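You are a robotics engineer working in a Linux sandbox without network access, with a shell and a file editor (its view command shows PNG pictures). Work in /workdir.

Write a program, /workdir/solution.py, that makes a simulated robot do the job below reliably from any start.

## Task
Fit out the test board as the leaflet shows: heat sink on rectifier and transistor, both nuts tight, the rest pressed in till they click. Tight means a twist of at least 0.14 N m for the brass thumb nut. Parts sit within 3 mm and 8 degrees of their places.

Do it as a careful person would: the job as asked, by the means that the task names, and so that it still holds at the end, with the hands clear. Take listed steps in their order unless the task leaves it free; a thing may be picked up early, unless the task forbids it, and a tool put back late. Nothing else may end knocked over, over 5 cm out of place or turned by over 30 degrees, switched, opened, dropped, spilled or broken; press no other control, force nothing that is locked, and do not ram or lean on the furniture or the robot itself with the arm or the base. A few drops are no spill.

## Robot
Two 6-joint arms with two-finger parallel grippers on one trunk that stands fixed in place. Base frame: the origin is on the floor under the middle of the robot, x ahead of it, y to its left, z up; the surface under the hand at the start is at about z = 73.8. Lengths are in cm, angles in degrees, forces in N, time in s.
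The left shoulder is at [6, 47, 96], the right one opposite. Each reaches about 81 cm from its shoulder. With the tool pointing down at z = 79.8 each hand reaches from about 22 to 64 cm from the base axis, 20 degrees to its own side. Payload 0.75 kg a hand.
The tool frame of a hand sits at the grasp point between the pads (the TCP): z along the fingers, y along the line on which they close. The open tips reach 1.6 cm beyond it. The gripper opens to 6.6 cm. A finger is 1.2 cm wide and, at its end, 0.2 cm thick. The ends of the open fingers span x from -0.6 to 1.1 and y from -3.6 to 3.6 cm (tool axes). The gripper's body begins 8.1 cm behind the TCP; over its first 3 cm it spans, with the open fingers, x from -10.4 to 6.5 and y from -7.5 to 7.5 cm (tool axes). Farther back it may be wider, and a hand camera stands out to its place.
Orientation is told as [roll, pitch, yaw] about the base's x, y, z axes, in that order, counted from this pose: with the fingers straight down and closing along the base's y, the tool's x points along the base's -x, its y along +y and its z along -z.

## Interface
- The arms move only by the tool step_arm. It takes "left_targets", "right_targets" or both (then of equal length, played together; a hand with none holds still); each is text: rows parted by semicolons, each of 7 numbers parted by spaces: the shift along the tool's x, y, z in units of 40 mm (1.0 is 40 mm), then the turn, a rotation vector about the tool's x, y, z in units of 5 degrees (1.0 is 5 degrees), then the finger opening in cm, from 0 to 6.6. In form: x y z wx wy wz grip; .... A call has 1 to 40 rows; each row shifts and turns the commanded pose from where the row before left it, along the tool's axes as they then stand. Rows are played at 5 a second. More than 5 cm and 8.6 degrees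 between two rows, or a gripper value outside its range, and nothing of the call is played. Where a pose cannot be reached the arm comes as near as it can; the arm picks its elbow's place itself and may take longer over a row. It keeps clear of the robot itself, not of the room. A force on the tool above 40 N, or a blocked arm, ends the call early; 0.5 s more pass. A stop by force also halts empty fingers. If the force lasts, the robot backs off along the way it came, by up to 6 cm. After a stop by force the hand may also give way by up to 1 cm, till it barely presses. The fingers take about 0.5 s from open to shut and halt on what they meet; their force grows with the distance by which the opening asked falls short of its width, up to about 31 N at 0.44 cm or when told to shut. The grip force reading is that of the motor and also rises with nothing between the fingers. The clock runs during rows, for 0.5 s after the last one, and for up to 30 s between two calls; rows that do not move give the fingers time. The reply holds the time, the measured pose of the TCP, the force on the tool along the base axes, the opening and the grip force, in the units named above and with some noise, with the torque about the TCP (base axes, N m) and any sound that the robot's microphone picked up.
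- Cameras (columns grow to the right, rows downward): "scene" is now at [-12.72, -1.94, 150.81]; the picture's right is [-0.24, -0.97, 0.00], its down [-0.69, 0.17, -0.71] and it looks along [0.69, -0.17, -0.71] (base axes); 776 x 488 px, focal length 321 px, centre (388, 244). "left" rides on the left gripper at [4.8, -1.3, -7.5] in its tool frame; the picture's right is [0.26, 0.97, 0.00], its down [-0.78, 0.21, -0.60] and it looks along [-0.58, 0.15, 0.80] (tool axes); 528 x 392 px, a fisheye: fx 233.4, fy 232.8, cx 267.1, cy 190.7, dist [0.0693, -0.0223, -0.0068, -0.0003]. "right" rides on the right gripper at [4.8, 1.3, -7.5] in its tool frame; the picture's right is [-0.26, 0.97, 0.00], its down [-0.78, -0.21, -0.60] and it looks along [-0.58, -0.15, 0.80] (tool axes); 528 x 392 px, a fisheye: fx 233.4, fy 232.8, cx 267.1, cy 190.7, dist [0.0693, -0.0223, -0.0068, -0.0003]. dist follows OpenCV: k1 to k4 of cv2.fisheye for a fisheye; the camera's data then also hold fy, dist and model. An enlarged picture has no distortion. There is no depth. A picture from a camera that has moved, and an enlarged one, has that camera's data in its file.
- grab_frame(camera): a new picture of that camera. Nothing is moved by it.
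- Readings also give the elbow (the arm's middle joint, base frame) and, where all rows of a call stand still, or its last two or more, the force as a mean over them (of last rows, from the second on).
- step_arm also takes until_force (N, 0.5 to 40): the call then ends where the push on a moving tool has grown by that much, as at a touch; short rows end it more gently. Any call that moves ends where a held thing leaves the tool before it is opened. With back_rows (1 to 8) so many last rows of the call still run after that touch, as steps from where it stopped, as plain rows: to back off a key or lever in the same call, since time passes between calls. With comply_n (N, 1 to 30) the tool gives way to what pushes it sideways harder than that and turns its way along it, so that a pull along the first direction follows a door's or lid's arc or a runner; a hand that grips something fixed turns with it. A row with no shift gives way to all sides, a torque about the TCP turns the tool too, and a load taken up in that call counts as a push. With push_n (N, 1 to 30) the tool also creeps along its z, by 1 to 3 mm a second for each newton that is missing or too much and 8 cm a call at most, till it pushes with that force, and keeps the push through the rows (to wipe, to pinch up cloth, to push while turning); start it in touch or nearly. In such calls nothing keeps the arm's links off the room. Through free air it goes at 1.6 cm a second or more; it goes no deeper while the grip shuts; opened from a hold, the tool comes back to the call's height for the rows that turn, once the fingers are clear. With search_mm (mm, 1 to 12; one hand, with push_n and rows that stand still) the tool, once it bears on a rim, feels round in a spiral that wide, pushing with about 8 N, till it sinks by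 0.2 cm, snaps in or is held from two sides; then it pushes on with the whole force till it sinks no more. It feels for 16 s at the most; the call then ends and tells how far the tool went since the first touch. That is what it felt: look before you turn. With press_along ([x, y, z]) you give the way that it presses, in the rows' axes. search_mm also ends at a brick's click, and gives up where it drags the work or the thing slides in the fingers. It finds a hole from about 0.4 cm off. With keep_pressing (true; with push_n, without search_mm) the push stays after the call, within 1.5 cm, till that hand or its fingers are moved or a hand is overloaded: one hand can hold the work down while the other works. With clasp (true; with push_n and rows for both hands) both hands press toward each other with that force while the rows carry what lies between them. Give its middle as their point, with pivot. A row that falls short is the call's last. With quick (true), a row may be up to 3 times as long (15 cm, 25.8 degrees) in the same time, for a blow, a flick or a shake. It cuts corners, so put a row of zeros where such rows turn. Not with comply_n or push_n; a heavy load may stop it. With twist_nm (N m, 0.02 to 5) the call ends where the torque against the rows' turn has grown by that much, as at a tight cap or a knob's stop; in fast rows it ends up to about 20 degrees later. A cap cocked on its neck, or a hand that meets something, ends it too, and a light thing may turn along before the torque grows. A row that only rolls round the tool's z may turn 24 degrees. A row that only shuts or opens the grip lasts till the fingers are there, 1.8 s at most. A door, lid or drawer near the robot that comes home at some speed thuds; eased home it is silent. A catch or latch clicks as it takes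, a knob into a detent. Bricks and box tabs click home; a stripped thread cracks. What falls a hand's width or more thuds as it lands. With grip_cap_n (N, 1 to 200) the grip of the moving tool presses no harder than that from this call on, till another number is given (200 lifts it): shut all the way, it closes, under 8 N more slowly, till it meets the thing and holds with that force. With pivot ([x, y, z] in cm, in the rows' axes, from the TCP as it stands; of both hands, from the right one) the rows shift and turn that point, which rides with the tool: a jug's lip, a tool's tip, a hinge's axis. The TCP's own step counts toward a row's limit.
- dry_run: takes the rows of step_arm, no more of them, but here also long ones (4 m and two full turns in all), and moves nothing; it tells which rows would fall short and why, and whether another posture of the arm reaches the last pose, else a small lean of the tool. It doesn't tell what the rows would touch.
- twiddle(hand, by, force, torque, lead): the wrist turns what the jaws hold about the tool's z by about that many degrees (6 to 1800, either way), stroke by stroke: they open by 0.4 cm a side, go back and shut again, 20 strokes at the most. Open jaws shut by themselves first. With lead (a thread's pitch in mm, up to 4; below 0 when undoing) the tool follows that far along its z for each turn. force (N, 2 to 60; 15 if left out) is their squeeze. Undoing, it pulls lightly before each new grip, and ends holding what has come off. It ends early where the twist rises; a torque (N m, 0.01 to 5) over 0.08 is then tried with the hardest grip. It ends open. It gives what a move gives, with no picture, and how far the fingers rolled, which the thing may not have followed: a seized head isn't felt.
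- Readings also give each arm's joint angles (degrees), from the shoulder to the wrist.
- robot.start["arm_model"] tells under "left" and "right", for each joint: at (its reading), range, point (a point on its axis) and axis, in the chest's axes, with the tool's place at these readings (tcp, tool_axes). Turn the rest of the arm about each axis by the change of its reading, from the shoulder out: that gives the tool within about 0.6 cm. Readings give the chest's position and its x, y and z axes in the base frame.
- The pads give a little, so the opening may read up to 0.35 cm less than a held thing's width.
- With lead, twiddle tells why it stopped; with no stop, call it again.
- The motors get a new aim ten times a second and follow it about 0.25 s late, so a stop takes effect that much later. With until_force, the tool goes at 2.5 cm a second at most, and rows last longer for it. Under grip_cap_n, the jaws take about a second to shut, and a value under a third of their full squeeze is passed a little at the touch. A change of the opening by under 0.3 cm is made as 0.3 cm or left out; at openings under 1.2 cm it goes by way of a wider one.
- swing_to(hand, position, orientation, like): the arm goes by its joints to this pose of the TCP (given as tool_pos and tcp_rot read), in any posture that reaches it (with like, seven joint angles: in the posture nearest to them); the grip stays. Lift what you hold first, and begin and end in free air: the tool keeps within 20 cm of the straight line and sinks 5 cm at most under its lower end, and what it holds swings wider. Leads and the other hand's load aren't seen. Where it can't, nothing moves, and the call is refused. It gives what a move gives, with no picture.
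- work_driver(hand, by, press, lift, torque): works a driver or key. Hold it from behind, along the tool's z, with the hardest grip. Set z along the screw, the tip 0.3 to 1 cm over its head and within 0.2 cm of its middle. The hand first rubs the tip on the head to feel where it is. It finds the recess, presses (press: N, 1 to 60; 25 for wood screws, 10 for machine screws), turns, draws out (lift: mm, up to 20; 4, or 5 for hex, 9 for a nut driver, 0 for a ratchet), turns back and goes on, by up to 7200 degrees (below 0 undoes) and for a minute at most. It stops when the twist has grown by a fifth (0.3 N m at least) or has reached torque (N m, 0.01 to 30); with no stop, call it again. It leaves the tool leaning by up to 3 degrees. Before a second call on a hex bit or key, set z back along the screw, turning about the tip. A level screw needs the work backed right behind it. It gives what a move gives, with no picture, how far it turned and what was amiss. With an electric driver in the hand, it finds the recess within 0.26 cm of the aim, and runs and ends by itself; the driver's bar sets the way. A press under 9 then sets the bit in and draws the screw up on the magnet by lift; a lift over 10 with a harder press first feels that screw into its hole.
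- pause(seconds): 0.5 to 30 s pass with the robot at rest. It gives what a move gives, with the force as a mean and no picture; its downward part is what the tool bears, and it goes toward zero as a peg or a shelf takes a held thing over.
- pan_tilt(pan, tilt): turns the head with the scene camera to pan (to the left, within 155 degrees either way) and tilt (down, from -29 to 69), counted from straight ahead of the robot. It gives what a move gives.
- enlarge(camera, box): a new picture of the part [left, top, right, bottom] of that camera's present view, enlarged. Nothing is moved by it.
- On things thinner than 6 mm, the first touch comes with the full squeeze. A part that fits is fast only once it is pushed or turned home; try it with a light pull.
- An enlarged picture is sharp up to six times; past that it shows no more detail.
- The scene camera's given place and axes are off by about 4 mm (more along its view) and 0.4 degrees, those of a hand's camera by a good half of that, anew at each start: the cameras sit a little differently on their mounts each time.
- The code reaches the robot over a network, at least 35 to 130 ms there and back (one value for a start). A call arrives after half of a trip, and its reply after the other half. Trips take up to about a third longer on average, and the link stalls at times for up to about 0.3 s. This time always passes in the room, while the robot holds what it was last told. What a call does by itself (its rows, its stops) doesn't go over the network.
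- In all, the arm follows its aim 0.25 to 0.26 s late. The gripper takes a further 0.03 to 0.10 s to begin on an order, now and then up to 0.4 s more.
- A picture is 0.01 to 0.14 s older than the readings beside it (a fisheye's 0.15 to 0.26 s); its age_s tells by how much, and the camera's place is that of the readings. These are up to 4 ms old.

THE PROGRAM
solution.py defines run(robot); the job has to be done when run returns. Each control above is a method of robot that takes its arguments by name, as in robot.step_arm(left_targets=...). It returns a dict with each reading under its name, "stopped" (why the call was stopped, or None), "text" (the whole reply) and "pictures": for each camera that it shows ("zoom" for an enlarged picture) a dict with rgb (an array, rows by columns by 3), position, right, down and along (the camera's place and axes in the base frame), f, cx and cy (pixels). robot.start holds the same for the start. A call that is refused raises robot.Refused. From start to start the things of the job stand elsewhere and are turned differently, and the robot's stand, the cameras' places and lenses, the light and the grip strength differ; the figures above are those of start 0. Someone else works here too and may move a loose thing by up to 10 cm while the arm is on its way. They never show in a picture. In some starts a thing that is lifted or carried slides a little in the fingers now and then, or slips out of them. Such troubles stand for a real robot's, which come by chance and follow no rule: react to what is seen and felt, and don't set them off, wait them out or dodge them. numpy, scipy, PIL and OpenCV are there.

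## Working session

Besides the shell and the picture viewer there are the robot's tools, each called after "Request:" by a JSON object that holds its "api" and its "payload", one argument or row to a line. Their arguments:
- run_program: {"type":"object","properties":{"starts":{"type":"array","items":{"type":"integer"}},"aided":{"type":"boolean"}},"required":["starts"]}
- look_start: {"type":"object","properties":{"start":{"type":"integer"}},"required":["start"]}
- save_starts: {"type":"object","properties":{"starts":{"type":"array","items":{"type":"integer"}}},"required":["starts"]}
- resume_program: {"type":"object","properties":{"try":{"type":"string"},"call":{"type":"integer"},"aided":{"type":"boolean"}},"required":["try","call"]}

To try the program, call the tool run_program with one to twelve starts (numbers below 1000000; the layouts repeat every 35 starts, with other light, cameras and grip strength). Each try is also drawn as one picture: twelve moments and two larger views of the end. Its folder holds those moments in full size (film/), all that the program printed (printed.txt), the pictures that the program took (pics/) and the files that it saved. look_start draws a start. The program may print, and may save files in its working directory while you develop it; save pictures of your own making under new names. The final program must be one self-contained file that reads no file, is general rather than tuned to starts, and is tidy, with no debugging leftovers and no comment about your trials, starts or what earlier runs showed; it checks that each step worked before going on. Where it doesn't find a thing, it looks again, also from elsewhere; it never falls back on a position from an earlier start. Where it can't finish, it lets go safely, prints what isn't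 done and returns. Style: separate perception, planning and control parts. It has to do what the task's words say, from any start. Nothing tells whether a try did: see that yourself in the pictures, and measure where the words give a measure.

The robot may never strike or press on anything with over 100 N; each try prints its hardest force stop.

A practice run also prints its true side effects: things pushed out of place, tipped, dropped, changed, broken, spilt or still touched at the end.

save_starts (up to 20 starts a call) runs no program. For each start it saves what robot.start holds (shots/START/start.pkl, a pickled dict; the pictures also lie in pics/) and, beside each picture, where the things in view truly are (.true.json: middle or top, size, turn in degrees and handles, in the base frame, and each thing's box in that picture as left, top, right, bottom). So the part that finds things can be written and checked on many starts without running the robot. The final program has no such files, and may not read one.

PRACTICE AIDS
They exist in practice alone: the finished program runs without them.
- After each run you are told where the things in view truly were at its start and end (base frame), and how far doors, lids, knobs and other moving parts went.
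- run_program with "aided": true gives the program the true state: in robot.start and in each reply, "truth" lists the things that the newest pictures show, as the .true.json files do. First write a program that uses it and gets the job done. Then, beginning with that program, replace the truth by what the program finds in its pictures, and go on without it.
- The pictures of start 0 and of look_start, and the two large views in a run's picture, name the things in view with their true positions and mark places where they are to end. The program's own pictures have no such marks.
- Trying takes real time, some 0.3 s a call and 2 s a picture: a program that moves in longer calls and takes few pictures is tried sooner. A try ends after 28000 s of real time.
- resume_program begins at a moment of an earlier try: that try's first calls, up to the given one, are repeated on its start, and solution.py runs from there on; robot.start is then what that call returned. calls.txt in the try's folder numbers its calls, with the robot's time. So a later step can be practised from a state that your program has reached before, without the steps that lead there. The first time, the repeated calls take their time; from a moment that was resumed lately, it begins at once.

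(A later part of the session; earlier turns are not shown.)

```bash
cd /workdir && cat src/k_skills.py
```

```text
# =============================================================================================
# Control: handling parts
# =============================================================================================

class Hold:
    """A part between an arm's fingers; grip is its pose in the tool's frame, first_grip that since it last slid."""

    def __init__(self, arm, part, grip, width):
        self.arm, self.part, self.width = arm, part, width
        self.grip = self.first_grip = grip

    def follow(self):
        self.part.pose = self.arm.tool @ self.grip

    def tool_for(self, T, height=0.0):
        """The tool's pose with which the part is at a pose, or so far over it."""
        return shifted(T, UP * height) @ inverse(self.grip)

    @property
    def firm(self):
        return abs(self.arm.width - self.width + 0.1) < 0.45 * min(1.0, self.width)

    def renew(self):
        """Shuts the fingers once more, and tells whether the part is still between them, however turned."""
        self.arm.set_fingers(0.0)
        if not self.firm and self.arm.width > 0.5:
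            self.width = self.arm.width + 0.1
        return self.firm


class Worker:
    """The skills: moving about, picking parts up, setting them down and fixing them in their places."""

    PARKING = {"left": pose(TOOL_DOWN, (30.0, 44.0, 105.0)), "right": pose(TOOL_DOWN, (30.0, -44.0, 105.0))}
    TOUCH, NUDGE, PRESSES, HARD_PRESS = 2.5, 7.0, (15.0, 21.0, 27.0), 33.0
    GENTLE_GRIP, FULL_GRIP = 8.0, 200.0

    def __init__(self, rig, arms, scene, planner):
        self.rig, self.arms, self.scene, self.planner = rig, arms, scene, planner
        self.hold, self.wrenches, self.nuts_tight = None, {}, False
        self.clicked, self.jammed = set(), set()

    def terrain(self):
        """Everything but a held part; a blanket lies over the table while no part is known."""
        parts = self.scene.others(self.hold and self.hold.part)
        return Terrain(self.rig.board, parts, TABLE_HEIGHT + 5.0 * (not self.scene.parts))

    def parked(self, arm):
        return norm(arm.tool[:3, 3] - self.PARKING[arm.hand][:3, 3]) < 6

    def park(self, arm):
        """Takes an arm out of the way, where it also sheds the drift that many calls leave in its commanded pose."""
        q = arm.chain.posture(self.PARKING[arm.hand])
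        if not self.parked(arm):
            self.go(arm, q, FULL_OPENING)
        if arm.calls > 10:
            arm.swing(q)

    def clear_view(self):
        for arm in self.arms.values():
            self.park(arm)

    def go(self, arm, q, opening=None):
        points = [finger_points(arm.width), finger_points(opening or arm.width), PALM_POINTS]
        if self.hold and self.hold.arm is arm:
            points.append(apply(self.hold.grip, skin(self.hold.part.kind.solids, 0.5)))
        if arm.chain.room(q) < -4:
            raise Mishap("a pose is out of reach")
        arm.follow(route(arm.chain, arm.q, q, self.terrain(), np.vstack(points)), opening=opening)

    def travel(self, arm, q, opening=None):
        """Takes an arm to a posture over all things, with the other arm out of the way."""
        for other in self.arms.values():
            if other is not arm or arm.calls > 40 and not self.hold:
                self.park(other)
        self.go(arm, q, opening)

    def close_look(self, point, span, axis=None, shunned=()):
        """Takes a hand's camera to a point, and returns the view."""
        hand, q = self.planner.viewpoint(point, span, self.terrain(), self.arms, axis, shunned)
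        self.travel(self.arms[hand], q, FULL_OPENING)
        return self.scene.look(hand, point, span + 4.0)

    def inspect(self, part):
        """Unless it is known how a part lies, looks at it closely, from more sides if need be."""
        eyes = [view.eye for view in part.views]
        for count in range(0 if part.views and part.sureness >= 0.9 else 4):
            axis = part.pose[:3, 2] if part.sureness < 1 and count < 2 else None
            view = self.close_look(part.centre, part.kind.span, axis, eyes)
            self.scene.examine(part, view)
            eyes.append(view.eye)
            if part.well_known:
                return

    def pick(self, part, transfer):
        """Takes hold of a part. False if it turns out to lie otherwise than was planned for."""
        arm, kind = self.arms[transfer.hand], part.kind
        tool = transfer.start @ transfer.grasp
        height = part.corners[:, 2].max() + 1.3 - apply(tool, TIP)[2]
        opening = min(FULL_OPENING, transfer.width + self.planner.ROOM_TO_PICK)
        self.travel(arm, arm.chain.posture(shifted(tool, UP * height)), opening)
        self.scene.examine(part, self.scene.look_at(arm.hand, part))
        start = kind.nearest_like(part.pose, transfer.start)
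        change = difference(start, transfer.start)
        if norm(change[:3]) > 0.5 or norm(change[3:]) > 8:
            return False
        tool = start @ transfer.grasp
        arm.follow(arm.line(shifted(tool, UP * height), tool))
        miss = arm.close_in(tool)
        note("arrive", miss, difference(arm.tool, tool)[3:])  #DEV
        part.views = []
        if norm(miss[:2]) > 0.38 or abs(miss[2]) > 0.45:
            raise Mishap(f"the fingers didn't get down around the {kind.name}")
        for squeeze in (self.GENTLE_GRIP, self.FULL_GRIP):
            arm.set_fingers(0.0, grip_cap_n=squeeze)
            note("width", squeeze, arm.width, round(transfer.width, 2), arm.reply[arm.hand + "_grasp_force"])  #DEV
            grip = inverse(arm.tool) @ start
            grip[1, 3] -= apply(grip @ transfer.grasp, TIP)[1]
            hold, width = Hold(arm, part, grip, transfer.width), arm.width
            if not hold.firm:
                arm.set_fingers(opening, grip_cap_n=self.FULL_GRIP)
                raise Mishap(f"the fingers closed to {width:.1f} cm on the {kind.name}")
        self.hold = hold
        return True

    def carry(self, T, height):
        """Takes the held part to a height over a pose and looks how it now sits in the fingers."""
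        hold = self.hold
        self.travel(hold.arm, hold.arm.chain.posture(hold.tool_for(T, height)))
        hold.follow()
        if not hold.firm:
            raise Mishap(f"the {hold.part.kind.name} has slipped")
        self.scene.see_held(hold)
        if not np.isfinite(self.planner.cost_to_leave(hold, T[None], self.terrain())[0]):
            note("would collide or not reach")  #DEV
            if self.planner.strain(hold.arm.hand, hold.tool_for(T, 0.6)) == np.inf:
                raise Mishap(f"the {hold.part.kind.name} has turned in the fingers")

    def lower(self, T, top, bottom, force):
        """Lowers the held part gently between two heights over a pose, and tells how far from that pose it stops."""
        hold, arm = self.hold, self.hold.arm
        above = hold.tool_for(T, top)
        clear = shifted(arm.tool, UP * max(0.0, top - difference(arm.tool @ hold.grip, T)[2]))
        path = [arm.line(clear, above, above, step=0.3), arm.line(hold.tool_for(T, bottom), step=0.15, start=above)]
        arm.bear_down(np.vstack(path), force)
        hold.follow()
        if not hold.firm:
            raise Mishap(f"the {hold.part.kind.name} has slipped")
        return difference(hold.part.pose, T)[:3]

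    def release(self, room):
        """Opens the fingers and lifts them off the part."""
        hold, arm = self.hold, self.hold.arm
        arm.relax()
        hold.follow()
        arm.set_fingers(min(FULL_OPENING, hold.width + room))
        self.hold = None
        with contextlib.suppress(Slip):
            arm.rise(hold.part.corners[:, 2].max() + 1.5 - apply(arm.tool, TIP)[2])
        arm.regain()

    def put_down(self, T):
        """Sets the held part on the table and sees how it stands."""
        hold = self.hold
        self.carry(T, 1.6)
        off = self.lower(T, 0.6, -0.15, 1.5)
        note("put down", off)  #DEV
        if off[2] > 0.6:
            raise Mishap(f"the {hold.part.kind.name} met something over the table")
        self.release(self.planner.ROOM_TO_PICK)
        self.scene.examine(hold.part, self.scene.look_at(hold.arm.hand, hold.part))

    def set_aside(self):
        """Sets the held part down at a free spot: in a way that it can rest or, failing that, as it is held."""
        hold, kind = self.hold, self.hold.part.kind
        hold.arm.rise(2.5)
        hold.follow()
        self.scene.see_held(hold)
        terrain = self.terrain()
        poses = np.array([T @ alike for T in self.planner.staging_poses(kind, terrain, RESTS[kind])
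                          for alike in kind.alike]).reshape(-1, 4, 4)
        costs = self.planner.cost_to_leave(hold, poses, terrain)
        if not np.isfinite(costs.min()):
            poses = np.array(self.planner.staging_poses(kind, terrain, [standing(kind, hold.part.pose[:3, :3])]))
            costs = self.planner.cost_to_leave(hold, poses, terrain)
        if not np.isfinite(costs.min()):
            raise Mishap(f"there is no way to set the {kind.name} down")
        self.put_down(poses[costs.argmin()])

    def touch_rim(self, seat, entry):
        """Sets the held part down beside the opening; tells its height there, and how far it drifted on the way."""
        aside = unit(self.hold.arm.tool[:3, 1] * (1, 1, 0))
        aside *= 0.45 if aside @ seat[:3, 2] > -0.02 else -0.45
        for level in entry - np.array([0.0, 0.2, 0.4]):
            off = self.lower(shifted(seat, aside), level + 0.45, level - 0.2, self.TOUCH)
            note(" rim", aside[:2], "->", off[:2], "z %.2f" % (off[2] - entry), truth(self.hold.part))  #DEV
            if level - 0.22 < off[2] < entry + 0.45:
                return off[2], off * (0.4, 0.4, 0)
        raise Mishap(f"the {self.hold.part.kind.name} doesn't come to rest where it should")

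    def feel_way_in(self, place, goal):
        """Brings the held part into the mouth of its socket or onto its studs, and returns its seat's pose."""
        hold, arm = self.hold, self.hold.arm
        seat = self.rig.board @ goal
        self.carry(seat, place.entry + 1.6)
        enough = min(0.33, 0.75 * place.entry)
        for _ in range(3):
            arm.follow(arm.line(shifted(arm.tool, UP * 0.3), hold.tool_for(seat, place.entry + 0.6)))
            hold.follow()
            fit = self.scene.see_over_board(hold)
            frame = hold.part.pose @ inverse(fit.pose)
            seat = frame @ goal
            hunch = Hunch(frame[:3, :3] @ fit.covariance[:3, :3] @ frame[:3, :3].T,
                          unit(hold.part.centre - apply(arm.tool, CAMERA_PLACES[arm.hand])))
            rim, drift = self.touch_rim(seat, place.entry)
            hunch.add_height(rim - place.entry + 0.04)
            for count in range(6):
                aim = hunch.best_aim()
                above = shifted(seat, aim - drift)
                off = self.lower(above, rim + 0.4, rim - 0.12, self.TOUCH) + aim - drift
                note(" peck", aim[:2], "->", off[:2], "drop %.2f" % (rim - off[2]), difference(hold.part.pose, seat)[3:], truth(hold.part, place))  #DEV
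                if 0.08 < rim - off[2] < enough:
                    push = self.NUDGE if place.fixing == CLICKED else self.TOUCH
                    arm.bear_down(arm.line(hold.tool_for(above, rim - 0.45), step=0.15), push)
                    hold.follow()
                    off = difference(hold.part.pose, seat)[:3]
                    note("  on", off[:2], "drop %.2f" % (rim - off[2]), truth(hold.part, place))  #DEV
                    enough = max(0.2, enough - 0.04 * (count > 0))
                if rim - off[2] > enough:
                    return shifted(seat, off * (1, 1, 0) + UP * (rim - place.entry))
                hunch.add_miss(off)
                rim = min(max(rim, off[2] - 0.1), place.entry + 0.3)
                drift += (off - aim) * (1, 1, 0) / (count + 3)
        raise Mishap(f"the {hold.part.kind.name} didn't go into its place")

    def sink(self, seat, force, kept=0.0):
        """Pushes the held part on down to its seat, and tells how high over that it stays."""
        hold, arm = self.hold, self.hold.arm
        arm.bear_down(arm.line(hold.tool_for(seat, -0.05), step=0.15), force, 3, kept)
        hold.follow()
        note(" sink", force, difference(hold.part.pose, seat), arm.sounds, truth(hold.part))  #DEV
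        return difference(hold.part.pose, seat)[2]

    def set_in(self, place, goal, force):
        """Brings the held part all the way into its place, and returns its seat's pose."""
        for _ in range(3):
            seat = self.feel_way_in(place, goal)
            if self.sink(seat, force) < (0.22 if place.fixing == LAID else 0.3):
                return seat
            self.hold.arm.rise(place.entry + 0.5)
        raise Mishap(f"the {place.kind.name} doesn't go down in its place")

    def check_seat(self, part, place, hand):
        """Looks from a hand, and then from the head with the arms out of the way, whether a part is in its place."""
        views = [self.scene.board_view(hand, part.centre, part.kind.span + 7.0)]
        self.clear_view()
        if not self.scene.see_in_place(part, place, views + [self.scene.board_overview()]):
            self.jammed.add(place)
            raise Mishap(f"the {part.kind.name} isn't seen in its place")

    def lay(self, place, goal):
        part, arm = self.hold.part, self.hold.arm
        seat = self.set_in(place, goal, self.TOUCH)
        if angle_between(goal[:3, 2], UP) > 1:
            downhill = unit(seat[:3, 2] * (1, 1, 0))
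            arm.bear_down(arm.line(shifted(arm.tool, 0.2 * downhill), step=0.07), 1.0, kept=1.0)
        self.release(self.planner.ROOM_TO_FREE)
        self.check_seat(part, place, arm.hand)

    def click(self, place, goal):
        """Presses the held part in, no harder than it needs; a last push on its top follows if the grip won't do."""
        part, arm = self.hold.part, self.hold.arm
        arm.sounds = []
        try:
            seat, kept = self.set_in(place, goal, self.NUDGE + 2.0), self.NUDGE
            for force in self.PRESSES:
                if not arm.heard_click:
                    self.sink(seat, force, kept)
                    kept = force
        except Mishap:
            if not arm.heard_click:
                raise
        self.release(self.planner.ROOM_TO_FREE)
        if arm.heard_click:
            part.pose = self.rig.board @ goal
            self.clicked.add(place)
        else:
            self.check_seat(part, place, arm.hand)
            if not self.press_top(part, place):
                raise Mishap(f"the {part.kind.name} didn't click")

    def poise(self, spot, terrain):
        """Takes shut fingertips over a spot; returns the arm, and the tool's pose with which they would touch it."""
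        hand, tool = self.planner.pusher(spot, terrain)
        arm = self.arms[hand]
        self.travel(arm, arm.chain.posture(shifted(tool, UP * 1.5)), 0.0)
        return arm, tool

    def drag(self, part):
        """Draws a part that can't be taken where it lies a little way into the open, with fingertips on its top."""
        terrain = Terrain(self.rig.board, self.scene.others(part))
        spot, way = self.planner.way_out(part, terrain)
        (arm, tool), centre = self.poise(spot, terrain), part.centre
        self.scene.examine(part, self.scene.look_at(arm.hand, part))
        tool = shifted(tool, part.centre - centre)
        arm.follow(arm.line(shifted(tool, UP * 0.4)))
        part.views = []
        arm.bear_down(arm.line(shifted(tool, -UP * 0.1), step=0.15), self.TOUCH)
        note("drag", way, difference(arm.tool, tool), truth(part))  #DEV
        arm.bear_down(arm.line(shifted(arm.tool, way), step=0.2), self.TOUCH, kept=self.TOUCH)
        note("dragged", difference(arm.tool, tool), truth(part))  #DEV
        part.pose = shifted(part.pose, way / 2)
        arm.relax()
        arm.rise(2.0)

    def press_top(self, part, place):
        """Pushes on the top of a part in its place with shut fingers; True if it clicks."""
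        for shift in (0.0, 0.25):
            arm, tool = self.poise(apply(part.pose, (shift, 0.0, part.kind.size[2])), self.terrain())
            arm.follow(arm.line(shifted(tool, UP * 0.4)))
            arm.sounds, kept = [], 0.0
            for force in (self.PRESSES[1], self.HARD_PRESS):
                if not arm.heard_click:
                    arm.bear_down(arm.line(shifted(tool, -UP * 0.15), step=0.15), force, 4, kept)
                    note(" top", force, difference(arm.tool, tool), arm.sounds, truth(part))  #DEV
                    kept = force
            arm.relax()
            arm.rise(2.0)
            if arm.heard_click:
                self.clicked.add(place)
                return True
        self.jammed.add(place)
        return False

    def screw(self, place, goal):
        """Puts the held nut on its stud."""
        nut, arm = self.hold.part, self.hold.arm
        self.feel_way_in(place, shifted(goal, -UP * FIRST_THREAD))
        arm.bear_down(arm.line(shifted(arm.tool, -UP * 0.15)), self.TOUCH)
        self.release(self.planner.ROOM_TO_PICK)
        self.take_on(nut, place)

    def take_on(self, nut, place):
        self.wrenches[place], self.nuts_tight = Wrench(self, nut, place), False

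    def fix_as_it_sits(self, part, place):
        """Finishes a part that is found in its place already; False if it isn't there or has to be set in anew."""
        if not part.sits_at(self.rig.board @ place.pose, 0.75 if place.fixing == SCREWED else 0.3):
            return False
        if place in self.jammed:
            self.jammed.remove(place)
            return False
        if place.fixing == SCREWED:
            self.take_on(part, place)
        return place.fixing != CLICKED or place in self.clicked or self.press_top(part, place)

    def tighten_nuts(self):
        """Tightens both nuts by turns, for one alone would lever the heat sink off the parts under it."""
        first, second = self.wrenches.values()
        first.run_down()
        second.run_down()
        second.tighten(3)
        first.tighten(3)
        second.tighten(2)
        self.nuts_tight = True


class Wrench:
    """Turns a nut on its stud stroke by stroke, and keeps count of how high it stands over the heat sink."""

    NEARLY_DOWN, DOWN = 0.08, 0.05
    TWIST, LAST_TURN = 0.18, 45.0

    def __init__(self, worker, nut, place):
        self.worker, self.scene, self.nut, self.place = worker, worker.scene, nut, place
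        self.foot = apply(worker.rig.board, place.at)
        self.height, self.shift = FIRST_THREAD, np.zeros(3)
        self.stalls = 0
        self.ratchet = self.arm = None
        self.seen_height()

    def seen_height(self):
        self.worker.clear_view()
        height = self.scene.see_nut(self.nut, self.place, [self.scene.board_overview()])
        note("nut height", height, self.height, truth(self.nut))  #DEV
        if height is None:
            raise Mishap("the nut isn't seen on its stud")
        return height

    def approach(self):
        """Brings the open fingers down around the nut."""
        worker = self.worker
        self.ratchet = worker.planner.ratchet(self.foot, Terrain(worker.rig.board, self.scene.others(self.nut)))
        self.arm = arm = worker.arms[self.ratchet.hand]
        middle = self.ratchet.poses(2 * self.ratchet.step, self.height)[1]
        worker.travel(arm, arm.chain.posture(shifted(middle, UP * 1.8)), self.ratchet.opening)
        self.shift = apply(self.scene.board_view(arm.hand, self.nut.centre, 12.0)[1], self.place.at) - self.foot
        arm.follow(arm.line(shifted(middle, self.shift + UP * 0.5)))

    def stroke(self, angle):
        """Takes the nut, turns it by up to an angle and lets go."""
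        arm, ratchet = self.arm, self.ratchet
        tools = pose(None, self.shift) @ ratchet.poses(angle, self.height)
        way_back = pose(None, self.shift + UP * (max(self.height, 0.0) + 0.3)) @ ratchet.between(arm.tool, tools[0])
        arm.follow(paced(arm.chain.posture(np.concatenate([way_back, tools[:1]]))), familiar=True)
        for _ in range(3):
            miss = apply(arm.tool, TIP) - apply(tools[0], TIP)
            if norm(miss) < 0.25:
                break
            arm.follow(arm.line(shifted(tools[0], UP * 0.4), tools[0]))
        path = paced(arm.chain.posture(tools))
        push, twist = 2.0 * (self.height > FIRST_THREAD - PITCH), self.TWIST * (self.height < self.DOWN)
        path = np.vstack([path, path[-1]])
        aims = arm.aims(path, [arm.chain.torques(q, push, twist) for q in path])
        arm.set_fingers(0.0)
        if abs(arm.width - self.nut.kind.size[0]) > 0.55:
            arm.set_fingers(ratchet.opening)
            raise Mishap("the fingers don't find the nut on its stud")
        try:
            arm.play(aims)
            self.stalls += self.height < self.DOWN
        except Mishap as mishap:
            print("A stroke on the nut ended early:", mishap)
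        note("stroke", "miss", miss, "end", difference(arm.tool, tools[-1])[[0, 1, 2, 5]], "w", arm.width, "Mz", arm.reply[arm.hand + "_moment"][2], "h %.3f" % self.height, (truth(self.nut) or "")[15:])  #DEV
        arm.set_fingers(ratchet.opening)
        self.height -= PITCH * ratchet.step * (len(tools) - 1) / 360
        if arm.astray or arm.calls > 80:
            arm.regain()
            self.approach()

    def run_down(self):
        """Turns the nut down till it is seen to be just short of the heat sink."""
        for _ in range(4):
            if self.height < self.NEARLY_DOWN + 0.01:
                return
            self.approach()
            while self.height > self.NEARLY_DOWN + 0.005:
                self.stroke((self.height - self.NEARLY_DOWN) / PITCH * 360)
            self.arm.rise(2.5)
            seen = self.seen_height()
            self.height = seen - 0.05 if seen > self.NEARLY_DOWN + 0.15 else self.height
        raise Mishap("the nut doesn't run down its stud")

    def tighten(self, stalls):
        """Turns the nut on till it has withstood the hardest grip in so many strokes in a row, then a long one.

        The short strokes end half a flute on, so the flutes show whether the nut has followed.
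        """
        self.approach()
        self.stalls, before = 0, self.scene.see_flutes(self.nut, self.arm.hand)
        while self.stalls < stalls:
            if self.height < -0.3:
                raise Mishap("the nut doesn't get tight")
            flutes = 0.5 if self.stalls or self.ratchet.stroke < 1.5 * 360 / FLUTES else 1.5
            self.stroke(flutes * 360 / FLUTES)
            after = self.scene.see_flutes(self.nut, self.arm.hand)
            note("flutes", flutes, "%.1f" % (np.degrees(np.angle(after * np.conj(before))) / FLUTES), "%.1f" % abs(after), (truth(self.nut) or "")[5:])  #DEV
            if abs(np.angle(after * np.conj(before))) > 0.9:
                self.stalls = 0
            before = after
        for _ in range(math.ceil(self.LAST_TURN / self.ratchet.stroke)):
            self.stroke(self.LAST_TURN)
        self.arm.rise(2.5)
```

```bash
cd /workdir && cat src/h_plan.py
```

```text
# =============================================================================================
# Planning: free space, grasps and regrasps
# =============================================================================================

def skin(solids, spacing):
    """Points spread over the faces of solids."""
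    points = []
    for solid in solids:
        for a, b, c in solid.corners[solid.hull.simplices]:
            count = math.ceil(max(norm(b - a), norm(c - a), norm(c - b)) / spacing * 2)
            points += [a + (b - a) * i / count + (c - a) * j / count
                       for i in range(count + 1) for j in range(count + 1 - i)]
    points = np.array(points)
    _, first = np.unique(np.floor(points / spacing), axis=0, return_index=True)
    return np.vstack([points[first]] + [solid.corners for solid in solids])


BLADE_POINTS = skin(FINGERS[1][:1], 0.3)
BLADE_POINTS = BLADE_POINTS[BLADE_POINTS[:, 2] > -2.5]
FINGER_POINTS = np.vstack([BLADE_POINTS, skin(FINGERS[1], 1.0)])
PALM_POINTS = skin(PALM + [LENS], 1.5)
KEEL = np.vstack([solid.corners for solid in PALM + [LENS]])


def finger_points(opening, points=FINGER_POINTS):
    points = points + (0.0, opening / 2, 0.0)
    return np.vstack([points, points * (1, -1, 1)])


class Terrain:
    """The height of everything on the table, seen from above."""

    CELL, LOW, HIGH = 0.1, np.array([0.0, -80.0]), np.array([90.0, 70.0])

    def __init__(self, board, parts, floor=TABLE_HEIGHT):
        self.heights = np.full(np.round((self.HIGH - self.LOW) / self.CELL).astype(int), floor, np.float32)
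        self.board, self.floor, self.widened = board, floor, {}
        bodies = [apply(board, body.corners) for body in BOARD_BODIES + BAG]
        bodies += [apply(part.pose, solid.corners) for part in parts for solid in part.kind.solids]
        for corners in sorted(bodies, key=lambda corners: corners[:, 2].max()):
            outline = cv2.convexHull(np.int32((corners[:, 1::-1] - self.LOW[::-1]) / self.CELL * 16))
            cv2.fillConvexPoly(self.heights, outline, max(float(corners[:, 2].max()), floor), cv2.LINE_8, 4)
        self.heights[:round(DECK_FRONT / self.CELL)] = DECK_HEIGHT
        ys = self.LOW[1] + self.CELL * np.arange(self.heights.shape[1])
        self.heights[:round(PEDESTAL_FRONT / self.CELL), np.abs(ys) > PEDESTAL_SIDE] = PEDESTAL_HEIGHT
        behind = self.heights[round((board[0, 3] + CLUTTER_BEHIND) / self.CELL):]
        slope = BOARD_HEIGHT + CLUTTER_SLOPE * self.CELL * np.arange(len(behind))
        behind[:] = np.minimum(slope, CLUTTER_HEIGHT)[:, None]

    def over(self, points, margin):
        """How far points lie above everything within a margin around them, less that margin."""
        if margin not in self.widened:
            cells = 2 * round(margin / self.CELL) + 1
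            form = cv2.MORPH_ELLIPSE if margin < 1 else cv2.MORPH_RECT
            self.widened[margin] = cv2.dilate(self.heights, cv2.getStructuringElement(form, (cells, cells)))
        return points[..., 2] - self.widened[margin][self.cells(points)] - margin

    def cells(self, points):
        cells = np.rint((points[..., :2] - self.LOW) / self.CELL).astype(int)
        return tuple(np.moveaxis(np.clip(cells, 0, np.array(self.heights.shape) - 1), -1, 0))

    def room(self, points, level):
        """How far points lie from whatever rises over a level, and from the table's edges; negative inside."""
        taken = (self.heights > level + 0.4).astype(np.uint8)
        free = cv2.distanceTransform(1 - taken, cv2.DIST_L2, 5) - cv2.distanceTransform(taken, cv2.DIST_L2, 5)
        local = points[..., :2] - self.board[:2, 3]
        edges = np.minimum(local[..., 0] - TABLE_FRONT, TABLE_LEFT - local[..., 1])
        return np.minimum(free[self.cells(points)] * self.CELL, edges + 1.0)

    def crowding(self, tools, opening, shut=None):
        """A cost for how near the gripper, open and shut to a width, comes to things; infinite if it touches."""
        if len(tools) > 300:
            return np.concatenate([self.crowding(half, opening, shut) for half in np.array_split(tools, 2)])
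        fingers = np.vstack([finger_points(opening), finger_points(shut or opening, BLADE_POINTS)])
        fingers, palm = apply_each(tools, fingers), apply_each(tools, PALM_POINTS)
        cost = np.zeros(len(tools))
        for points, margin, price in ((fingers, 0.0, np.inf), (fingers, 0.1, 0.8), (fingers, 0.2, 0.25),
                                      (fingers, 0.4, 0.1), (palm, 0.3, np.inf), (palm, 0.8, 0.3), (palm, 1.5, 0.2)):
            cost[self.over(points, margin).min(1) < 0] += price
        return cost


def past_ridge(along, ridge=UP):
    """How much farther fingers that point some way should reach past a ridge or a round side, lest it squeeze out."""
    return 0.5 * max(abs(along @ ridge), abs(along[2])) * (along - (along @ ridge) * ridge)


class Grasps:
    """All ways to hold a kind of part: the tool's poses in the part's frame, widths and costs."""

    def __init__(self, kind):
        found = []
        for at, half, cost, *ridge in kind.grips:
            across, width, endwise = unit(np.array(half, float)), 2 * norm(half), half[2] > 0
            blades = finger_points(width + 0.1, BLADE_POINTS)
            angles = range(0, 360 // len(kind.alike) if endwise else 360, 5)
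            for angle, side in itertools.product(angles, (1, -1) if endwise else (1,)):
                along = from_rotvec(across * angle) @ ((1.0, 0.0, 0.0) if endwise else -UP)
                rot = np.column_stack([np.cross(side * across, along), side * across, along])
                reach = at + (0.08 + 0.22 * (1 - along[2] ** 2) ** 2) * along - rot @ TIP
                past = past_ridge(along, *ridge) * len(ridge)
                for shift, extra in ((past, 0.0), (0.0, 1.6 * norm(past)))[:1 + (norm(past) > 0.12)]:
                    tool = pose(rot, reach + shift)
                    if all(solid.depth(apply(tool, blades)).min() > 0 for solid in kind.solids):
                        found.append((tool, width, cost + extra))
        self.name = kind.name  #DEV
        self.tools, self.widths, self.costs = (np.array(column) for column in zip(*found))


class Transfer:
    """One carry: which hand takes a part how, and the pose at which it sets it down, finally or not."""

    def __init__(self, hand, grasp, width, start, end, final):
        self.hand, self.grasp, self.width, self.start, self.end, self.final = hand, grasp, width, start, end, final


class Ratchet:
    """The tool's poses, a step of angle apart and clockwise, for one stroke on a nut that is right down.

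    ease is less than 1 where the arm is so stretched that it moves unsteadily.
    """

    def __init__(self, hand, tools, step, opening, ease):
        self.hand, self.tools, self.step, self.opening = hand, tools, step, opening
        self.stroke = step * (len(tools) - 1)
        self.worth = ease * min(self.stroke, 240.0)

    def poses(self, angle, height):
        """Poses for a stroke of about so many degrees that begins at a height."""
        count = min(len(self.tools), 1 + max(1, round(angle / self.step)))
        first = (len(self.tools) - count) // 2
        return np.array([shifted(T, UP * max(0.0, height - PITCH * i * self.step / 360))
                         for i, T in enumerate(self.tools[first:first + count])])

    def between(self, one, other):
        """The poses from the one turned most like one pose back to that most like another."""
        start, end = (np.abs(self.tools[:, :3, :3] - T[:3, :3]).sum((1, 2)).argmin() for T in (one, other))
        return self.tools[np.linspace(start, end, 1 + abs(end - start)).round().astype(int)]


def paced(path):
    """Every so many postures of a fine path, so that no joint has to hurry from one to the next."""
    effort = np.r_[0.0, np.cumsum((np.abs(np.diff(path, axis=0)) / (4, 3, 3, 7, 7, 8)).max(1))]
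    marks = np.linspace(0, effort[-1], 1 + max(1, math.ceil(effort[-1])))[1:]
    return np.column_stack([np.interp(marks, effort, angles) for angles in path.T])


class Station:
    """Where a part may be, as poses with their prices, and the cost of each hand taking or leaving it by each grasp.

    The costs leave out the things around till crowding has been added.
    """

    def __init__(self, planner, kind, ways, terrain, spare, pressing=False):
        self.grasps, self.terrain, self.spare = planner.grasps(kind), terrain, spare
        self.poses = np.concatenate([T @ kind.alike for T, _ in ways])
        self.tools = self.poses[:, None] @ self.grasps.tools
        above = (self.tools[..., 2, :3] @ KEEL.T).min(-1) + self.tools[..., 2, 3] > terrain.floor + 0.3
        self.all_costs = np.full((2, *above.shape), np.inf)
        self.all_costs[:, above] = [planner.strain(hand, self.tools[above], pressing) for hand in HANDS]
        self.all_costs += np.repeat([price for _, price in ways], len(kind.alike))[:, None]
        self.costs, self.complete = self.all_costs.min(1), False

    def add_crowding(self):
        for width in np.unique(self.grasps.widths):
            chosen = (self.all_costs < self.costs[:, None] + 4.5).any(0) & (self.grasps.widths == width)
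            opening = min(width + self.spare, FULL_OPENING)
            self.all_costs[:, chosen] += self.terrain.crowding(self.tools[chosen], opening, width)
            self.all_costs[:, ~chosen & (self.grasps.widths == width)] = np.inf
        self.costs, self.complete = self.all_costs.min(1), True

    def pose(self, hand, grasp):
        return self.poses[self.all_costs[hand, :, grasp].argmin()]


class Planner:
    """Plans views, the order of work, and the cheapest series of carries, by way of the table if need be."""

    ROOM_TO_PICK, ROOM_TO_FREE = 0.9, 0.5
    CARRY_COST = 1.5
    VIEWED = np.array([-2.5, 0.0, 7.5])

    def __init__(self, rig):
        self.rig = rig
        self.known_grasps, self.failures = {}, {}

    def grasps(self, kind):
        if kind not in self.known_grasps:
            self.known_grasps[kind] = Grasps(kind)
        return self.known_grasps[kind]

    def strain(self, hand, tools, pressing=False):
        """A cost for tool poses, infinite if they are out of reach.

        It grows with leaning, stretching, nearing the joints' limits or a pose where something went wrong
        and, to press, with seeing badly.
        """
        chain = self.rig.chains[hand]
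        q = chain.posture(tools)
        room = chain.room(q)
        lean = np.degrees(np.arccos(np.clip(-tools[..., 2, 2], -1, 1)))
        cost = (lean / 70) ** 2 + np.maximum(0, 1 - room / (12 if pressing else 7)) ** 2 * 2
        cost += 2 * np.maximum(0, 0.5 - room) + (np.maximum(0, 48 - q[..., 2]) / 20) ** 2
        if pressing:
            cost += 0.5 * (1 + tools[..., 2, :3] @ unit(TIP - np.array(CAMERA_PLACES[hand]) * (1, 0, 1))) ** 2
        for T in self.failures.get(hand, ()):
            near = np.linalg.norm(tools[..., :3, 3] - T[:3, 3], axis=-1) < 6
            cost += near * ramp((tools[..., :3, :3] * T[:3, :3]).sum((-1, -2)), 2.85, 3.0)
        return np.where((room > -1.5) & (lean < 64) & (q[..., 2] > 26), cost, np.inf)

    def board_views(self, hand):
        """Postures from which a hand's camera sees the board in many different ways."""
        chain, middle = self.rig.chains[hand], self.rig.board[:3, 3]
        heading = math.degrees(math.atan2(*(middle - chain.shoulder)[1::-1]))
        for distance, lean, aside, roll in ((26, 45, 0, 0), (42, 58, 0, 0), (19, 25, 0, 0), (22, 40, 35, -40),
                                            (22, 40, -35, 40), (20, 50, 0, 80), (24, 30, 0, 165), (20, 50, 0, -80)):
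            sight = turn("z", heading + aside) @ turn("y", -lean)
            rot = sight @ TOOL_DOWN @ turn("z", roll) @ turn("y", 30)
            q = chain.solve(pose(rot, middle + distance * sight[:, 2] - rot @ CAMERA_PLACES[hand]), 3.0)
            if q is not None:
                yield q

    def viewpoint(self, point, span, terrain, arms, axis=None, shunned=()):
        """The hand and posture for a close look at a thing of some span, along an axis and away from some eyes."""
        rots = np.array([turn("z", heading) @ turn("y", -lean) @ TOOL_DOWN @ turn("z", roll)
                         for lean in (0, 20, 40) for heading in range(0, 360, 30 if lean else 360)
                         for roll in range(0, 360, 30)])
        tools = np.array([pose(rot, point - rot @ self.VIEWED * stretch)
                          for rot in rots for stretch in (1, 1 + span / 8)])
        clear = terrain.over(apply_each(tools, np.vstack([finger_points(FULL_OPENING), PALM_POINTS])), 1.5).min(1) > 0
        best = []
        for hand, arm in arms.items():
            eyes = apply_each(tools, np.array([CAMERA_PLACES[hand]]))[:, 0] - point
            rays, q = unit(eyes), arm.chain.posture(tools)
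            hidden = terrain.over(point + rays[:, None] * np.arange(0.5, 9, 0.5)[:, None], 0.2).min(1) < 0
            cost = self.strain(hand, tools) + 3 * hidden + 4 * (rays[:, 2] - 0.85) ** 2 + np.abs(q - arm.q).max(1) / 300
            cost += np.abs(np.linalg.norm(eyes, axis=1) - 14 - 0.6 * span) / 15
            cost += 0.0 if axis is None else 4 * np.maximum(0, 0.65 - np.abs(rays @ axis))
            for eye in shunned:
                cost += 2 * np.maximum(0, rays @ unit(eye - point) - 0.5)
            cost = np.where(clear & np.isfinite(cost) & (arm.chain.room(q) > 3), cost, np.inf)
            best.append((cost.min(), hand, q[cost.argmin()]))
        cost, hand, q = min(best, key=lambda entry: entry[0])
        if not np.isfinite(cost):
            raise Unreachable("no hand can get a close look")
        return hand, q

    def staging_poses(self, kind, terrain, rests):
        """Poses at which a part might be set down, resting in some ways, at the roomiest spots near the board."""
        around = np.stack(np.meshgrid(np.arange(-17.0, -2, 0.5), np.arange(-26.0, 22, 0.5)), -1).reshape(-1, 2)
        points = np.c_[around + self.rig.board[:2, 3], np.full(len(around), TABLE_HEIGHT)]
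        room, spots = terrain.room(points, terrain.floor), []
        merit = np.minimum(room, kind.span / 2 + 3.0) - 0.02 * np.abs(points[:, 1])
        for strip in range(4):
            best = np.where(np.digitize(around[:, 1], (-10, 0, 10)) == strip, merit, -np.inf).argmax()
            spots += [points[best]] * int(room[best] > min(kind.span / 2 + 0.6, 3.0))
        rests = [pose(turn("z", yaw)) @ rest for rest in rests
                 for yaw in range(0, 360 if rest[2, 2] < 0.999 else 360 // len(kind.alike), 15)]
        body = skin(kind.solids, 0.4)
        poses = [shifted(rest, spot) for spot in spots for rest in rests]
        return [T for T in poses if terrain.over(apply(T, body), 0.4).min() > -0.5]

    def final_station(self, place, terrain):
        ways = [(self.rig.board @ T, price) for T, price in place.ways_to_leave()]
        station = Station(self, place.kind, ways, terrain, self.ROOM_TO_FREE, True)
        station.add_crowding()
        return station

    def first_transfer(self, part, place, others):
        """The first carry on the best way of a part to a place, or None if there is no way."""
        kind, terrain = part.kind, Terrain(self.rig.board, others)
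        floor = float(np.clip(part.corners[:, 2].min() - 0.05, TABLE_HEIGHT - 0.7, TABLE_HEIGHT))
        here = Station(self, kind, [(part.pose, 0.0)], Terrain(self.rig.board, others, floor), self.ROOM_TO_PICK)
        here.add_crowding()
        ends = [self.final_station(place, terrain)]
        askew = 6.0 * (part.corners[:, 2].min() > BOARD_HEIGHT - 0.6)
        if not np.isfinite(here.costs.min()):
            return None
        if (here.costs + ends[0].costs + here.grasps.costs).min() + askew < self.CARRY_COST + 0.3:
            return self.cheapest_start(here, ends, askew)
        for common in (True, False):
            staging = self.staging_poses(kind, terrain, [rest for rest in RESTS[kind] if usual(kind, rest) == common])
            ends += [Station(self, kind, [(T, 0.0)], terrain, self.ROOM_TO_PICK) for T in staging]
            transfer = self.cheapest_start(here, ends, askew)
            if transfer:
                return transfer
        return None

    def cheapest_start(self, here, ends, toll):
        """The first carry of the cheapest series from a station to the first of some ends; a direct one pays a toll."""
        grasps = here.grasps
        carry = grasps.costs + self.CARRY_COST
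        while True:
            costs = np.array([end.costs for end in ends])
            onward, after = np.r_[0.0, np.full(len(ends) - 1, np.inf)], np.zeros(len(ends), int)
            for _ in range(3):
                options = costs + onward[:, None, None]
                through = (costs + carry + options.min(0)).reshape(len(ends), -1)
                onward[1:], after[1:] = through.min(1)[1:], options.argmin(0).ravel()[through.argmin(1)][1:]
            total = here.costs + carry + costs + np.r_[toll, onward[1:]][:, None, None]
            end, hand, grasp = np.unravel_index(total.argmin(), total.shape)
            if not np.isfinite(total.min()):
                return None
            unsure = [ends[i] for i in {end, after[end], after[after[end]]} if not ends[i].complete]
            if not unsure:
                note("plan", grasps.name, HANDS[hand], "final" if end == 0 else "stage", "cost %.1f w %.1f" % (total.min(), grasps.widths[grasp]), "lean", *[round(angle_between((T @ grasps.tools[grasp])[:3, 2], -UP)) for T in (here.pose(hand, grasp), ends[end].pose(hand, grasp))], "room", *[round(float(self.rig.chains[HANDS[hand]].room(self.rig.chains[HANDS[hand]].posture(T @ grasps.tools[grasp])))) for T in (here.pose(hand, grasp), ends[end].pose(hand, grasp))])  #DEV
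                return Transfer(HANDS[hand], grasps.tools[grasp], grasps.widths[grasp], here.pose(hand, grasp),
                                ends[end].pose(hand, grasp), end == 0)
            for station in unsure:
                station.add_crowding()

    def cost_to_leave(self, hold, poses, terrain):
        """The cost of leaving a part, as it is held, at each of some poses."""
        tools = poses @ inverse(hold.grip)
        cost = self.strain(hold.arm.hand, tools)
        reached = np.isfinite(cost)
        cost[reached] += terrain.crowding(tools[reached], min(hold.width + self.ROOM_TO_FREE, FULL_OPENING))
        return cost

    def pusher(self, spot, terrain):
        """The hand and the tool's pose for shut fingertips on a spot."""
        rots = [turn("z", heading) @ turn("y", -lean) @ TOOL_DOWN @ turn("z", roll) for roll in (0, 180)
                for lean in range(0, 61, 10) for heading in range(0, 360, 10)]
        corner = np.array([TIP_HALF_WIDTH, 0.0, 0.0])
        tools = np.array([pose(rot, spot - rot @ (TIP + np.sign(-rot[2, 0].round(2)) * corner)) for rot in rots])
        crowding = np.min([terrain.crowding(pose(None, UP * height) @ tools, 0.0) + price
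                           for height, price in ((0.45, 0.0), (1.5, 9.0))], 0)
        costs = np.array([self.strain(hand, tools, True) + crowding for hand in HANDS])
        if not np.isfinite(costs.min()):
            raise Unreachable("no hand reaches the top of a part")
        hand, best = np.unravel_index(costs.argmin(), costs.shape)
        return HANDS[hand], tools[best]

    def way_out(self, part, terrain):
        """A spot on top of a part, and the shift by which that is best drawn to bring the part into the open."""
        body = apply(part.pose, skin(part.kind.solids, 0.15))
        ways = circle(2.0, 24)
        swept = body[::5] + ways[:, None, None] * np.array([0.4, 1.0, 2.0])[:, None, None]
        way = ways[np.minimum(terrain.room(swept, body[:, 2].min()), 2.5).min(2).sum(1).argmax()]
        apart = np.linalg.norm((body - part.centre + 0.3 * way)[:, :2], axis=1)
        rolls = part.kind.folds == 0 and abs(part.pose[2, 2]) < 0.7
        return body[(body[:, 2] - 3 * np.maximum(apart - 0.1, 0)).argmax()], way * (1.6 if rolls else 2.5)

    def ratchets(self, foot, terrain, roll, opening, crowding):
        """All strokes with which a hand, rolled by an angle, can turn a nut at a point, with their merits."""
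        pinch, depth = foot + UP * (KINDS["nut"].grips[0][0][2] + abs(roll) / 120), 0.2 - abs(roll) / 100
        step = 360 / FLUTES / 8
        for hand, lean in itertools.product(HANDS, range(0, 61, 3)):
            chain = self.rig.chains[hand]
            outward = math.degrees(math.atan2(*(foot - chain.shoulder)[1::-1]))
            rots = [turn("z", outward + heading) @ turn("y", -lean) @ TOOL_DOWN @ turn("z", roll)
                    for heading in np.arange(170, -171, -step)]
            tools = np.array([pose(rot, pinch + depth * rot[:, 2] + 0.8 * past_ridge(rot[:, 2]) - rot @ TIP)
                              for rot in rots])
            q = chain.posture(tools)
            pace = np.abs(np.gradient(q, axis=0)).max(1) / step
            good = (chain.room(q) > 0.8) & (pace < 6) & (q[:, 2] > 26)
            good[good] = terrain.crowding(tools[good], opening) < crowding
            for chosen, ease in ((good & (q[:, 2] > 44), 1.0), (good & (q[:, 2] > 35), 0.55), (good, 0.15)):
                for usable, run in itertools.groupby(range(len(tools)), chosen.__getitem__):
                    run = list(run)
                    if usable and len(run) > 4:
                        ratchet = Ratchet(hand, tools[run], step, opening, ease)
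                        yield ratchet.worth - 0.2 * lean - 3 * pace[run].max(), ratchet

    def ratchet(self, foot, terrain):
        """The best stroke for a nut; where room is scant, the fingers open less and one is raised."""
        found = list(self.ratchets(foot, terrain, 0, 3.2, 0.9))
        for roll, crowding in ((0, 0.9), (8, 0.9), (-8, 0.9), (15, 2.0), (-15, 2.0)):
            if not any(ratchet.worth > 22 for _, ratchet in found):
                found += self.ratchets(foot, terrain, roll, 2.8, crowding)
        if not found:
            raise Mishap("no hand can turn the nut")
        best = max(found, key=lambda entry: entry[0])[1]
        note("ratchet", best.hand, best.stroke, best.opening, "lean", round(angle_between(best.tools[0][:3, 2], -UP)), "tilt %.0f" % np.degrees(best.tools[0][2, 1]), "elbow %.0f" % self.rig.chains[best.hand].posture(best.tools)[:, 2].min())  #DEV
        return best

    def next_place(self, places, parts):
        """Of the places of one step, the one that would get hardest to fill once the others are."""
        def cost(place, filled):
            added = [Part(other.kind, self.rig.board @ other.pose) for other in filled]
            station = self.final_station(place, Terrain(self.rig.board, parts + added))
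            return min((station.costs + station.grasps.costs).min(), 20.0)

        def regret(place):
            return round(cost(place, [other for other in places if other is not place]) - cost(place, []), 1)

        return max(places, key=regret) if len(places) > 1 else places[0]


def route(chain, q, goal, terrain, points, margin=1.2):
    """Postures from q to a goal posture: straight up, over all that is in the way, and straight down.

    points, in the tool frame, are kept clear of the terrain.
    """
    ends = [chain.forward(q), chain.forward(goal)]
    count = 3 + int(max(np.abs(goal - q).max() / 6, norm(ends[1][:3, 3] - ends[0][:3, 3]) / 2.5))
    shares = (1 - np.cos(np.linspace(0, np.pi, count))) / 2
    tools = np.array([chain.forward(q + share * (goal - q)) for share in shares])
    lifts = np.maximum(0, -terrain.over(apply_each(tools, points), margin).min(1))
    lifts = np.max([np.pad(lifts, 2, "edge")[i:i + count] for i in range(5)], 0)
    lifts = np.max(lifts - 0.8 * np.abs(np.subtract.outer(range(count), range(count))), 1)
    rising, sinking = (np.linspace(0, lift, 1 + math.ceil(lift / 0.9))[:-1] for lift in lifts[[0, -1]])
    path = chain.posture(np.array([shifted(ends[0], UP * lift) for lift in rising[1:]]
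                                  + [shifted(T, UP * lift) for T, lift in zip(tools, lifts)]
                                  + [shifted(ends[1], UP * lift) for lift in sinking[::-1]]))
    if not np.isfinite(path).all():
        raise Mishap("the arm can't rise over what is in its way")
    return path


class Hunch:
    """Weighted guesses of how far a held part truly is from where it is thought to be, narrowed by touch."""

    PLAY = 0.11

    def __init__(self, covariance, line_of_sight):
        covariance = covariance + np.eye(3) * 0.07 ** 2 + np.outer(line_of_sight, line_of_sight) * 0.15 ** 2
        self.errors = np.random.default_rng(0).multivariate_normal(np.zeros(3), covariance, 3000)
        self.errors[::5] *= 2.2
        self.weights = np.ones(len(self.errors))

    def add_height(self, height):
        """The part touched the rim, thought to be this far over it."""
        self.weights *= 0.02 + np.exp(-0.5 * ((height + self.errors[:, 2]) / 0.09) ** 2)

    def add_miss(self, at):
        """The part came to rest on the rim, thought to be this far from the middle of the opening."""
        self.weights *= 1 - 0.85 * ramp(np.abs(at + self.errors)[:, :2].max(1), self.PLAY + 0.05, self.PLAY - 0.03)

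    def best_aim(self):
        """The sideways offset at which the part is likeliest to go in."""
        aims = grid(0.6, 0.04)
        across = np.linalg.norm(aims[:, None, :2] + self.errors[:, :2], axis=2)
        return aims[(np.exp(-0.5 * (across / self.PLAY) ** 2) @ self.weights).argmax()]
```

```bash
cd /workdir && ls runs | tail -20; d=$(ls -d runs/049_*459*); ls $d | head; grep -n "" $d/printed.txt | cut -c1-230 | grep -n -i -E "plan|transistor" | head -40
```

```text
047_start455
047_start457
047_start458
047_start459
047_start460
047_start464
047_start465
047_start466
047_start467
047_start472
047_start473
047_start474
048_start400
048_start457
048_start459
048_start474
049_start400
049_start457
049_start459
049_start474
arm.pkl
calls.txt
cp193.pkl
cp46.pkl
cp640.pkl
cp701.pkl
cp745.pkl
cp886.pkl
dump
film
2:2:transistor AX AX AX BX BX BX CX CX CX DX DX DX
3:3:Trouble: the transistor didn't go into its place
4:4:Trouble: the transistor didn't go into its place
```

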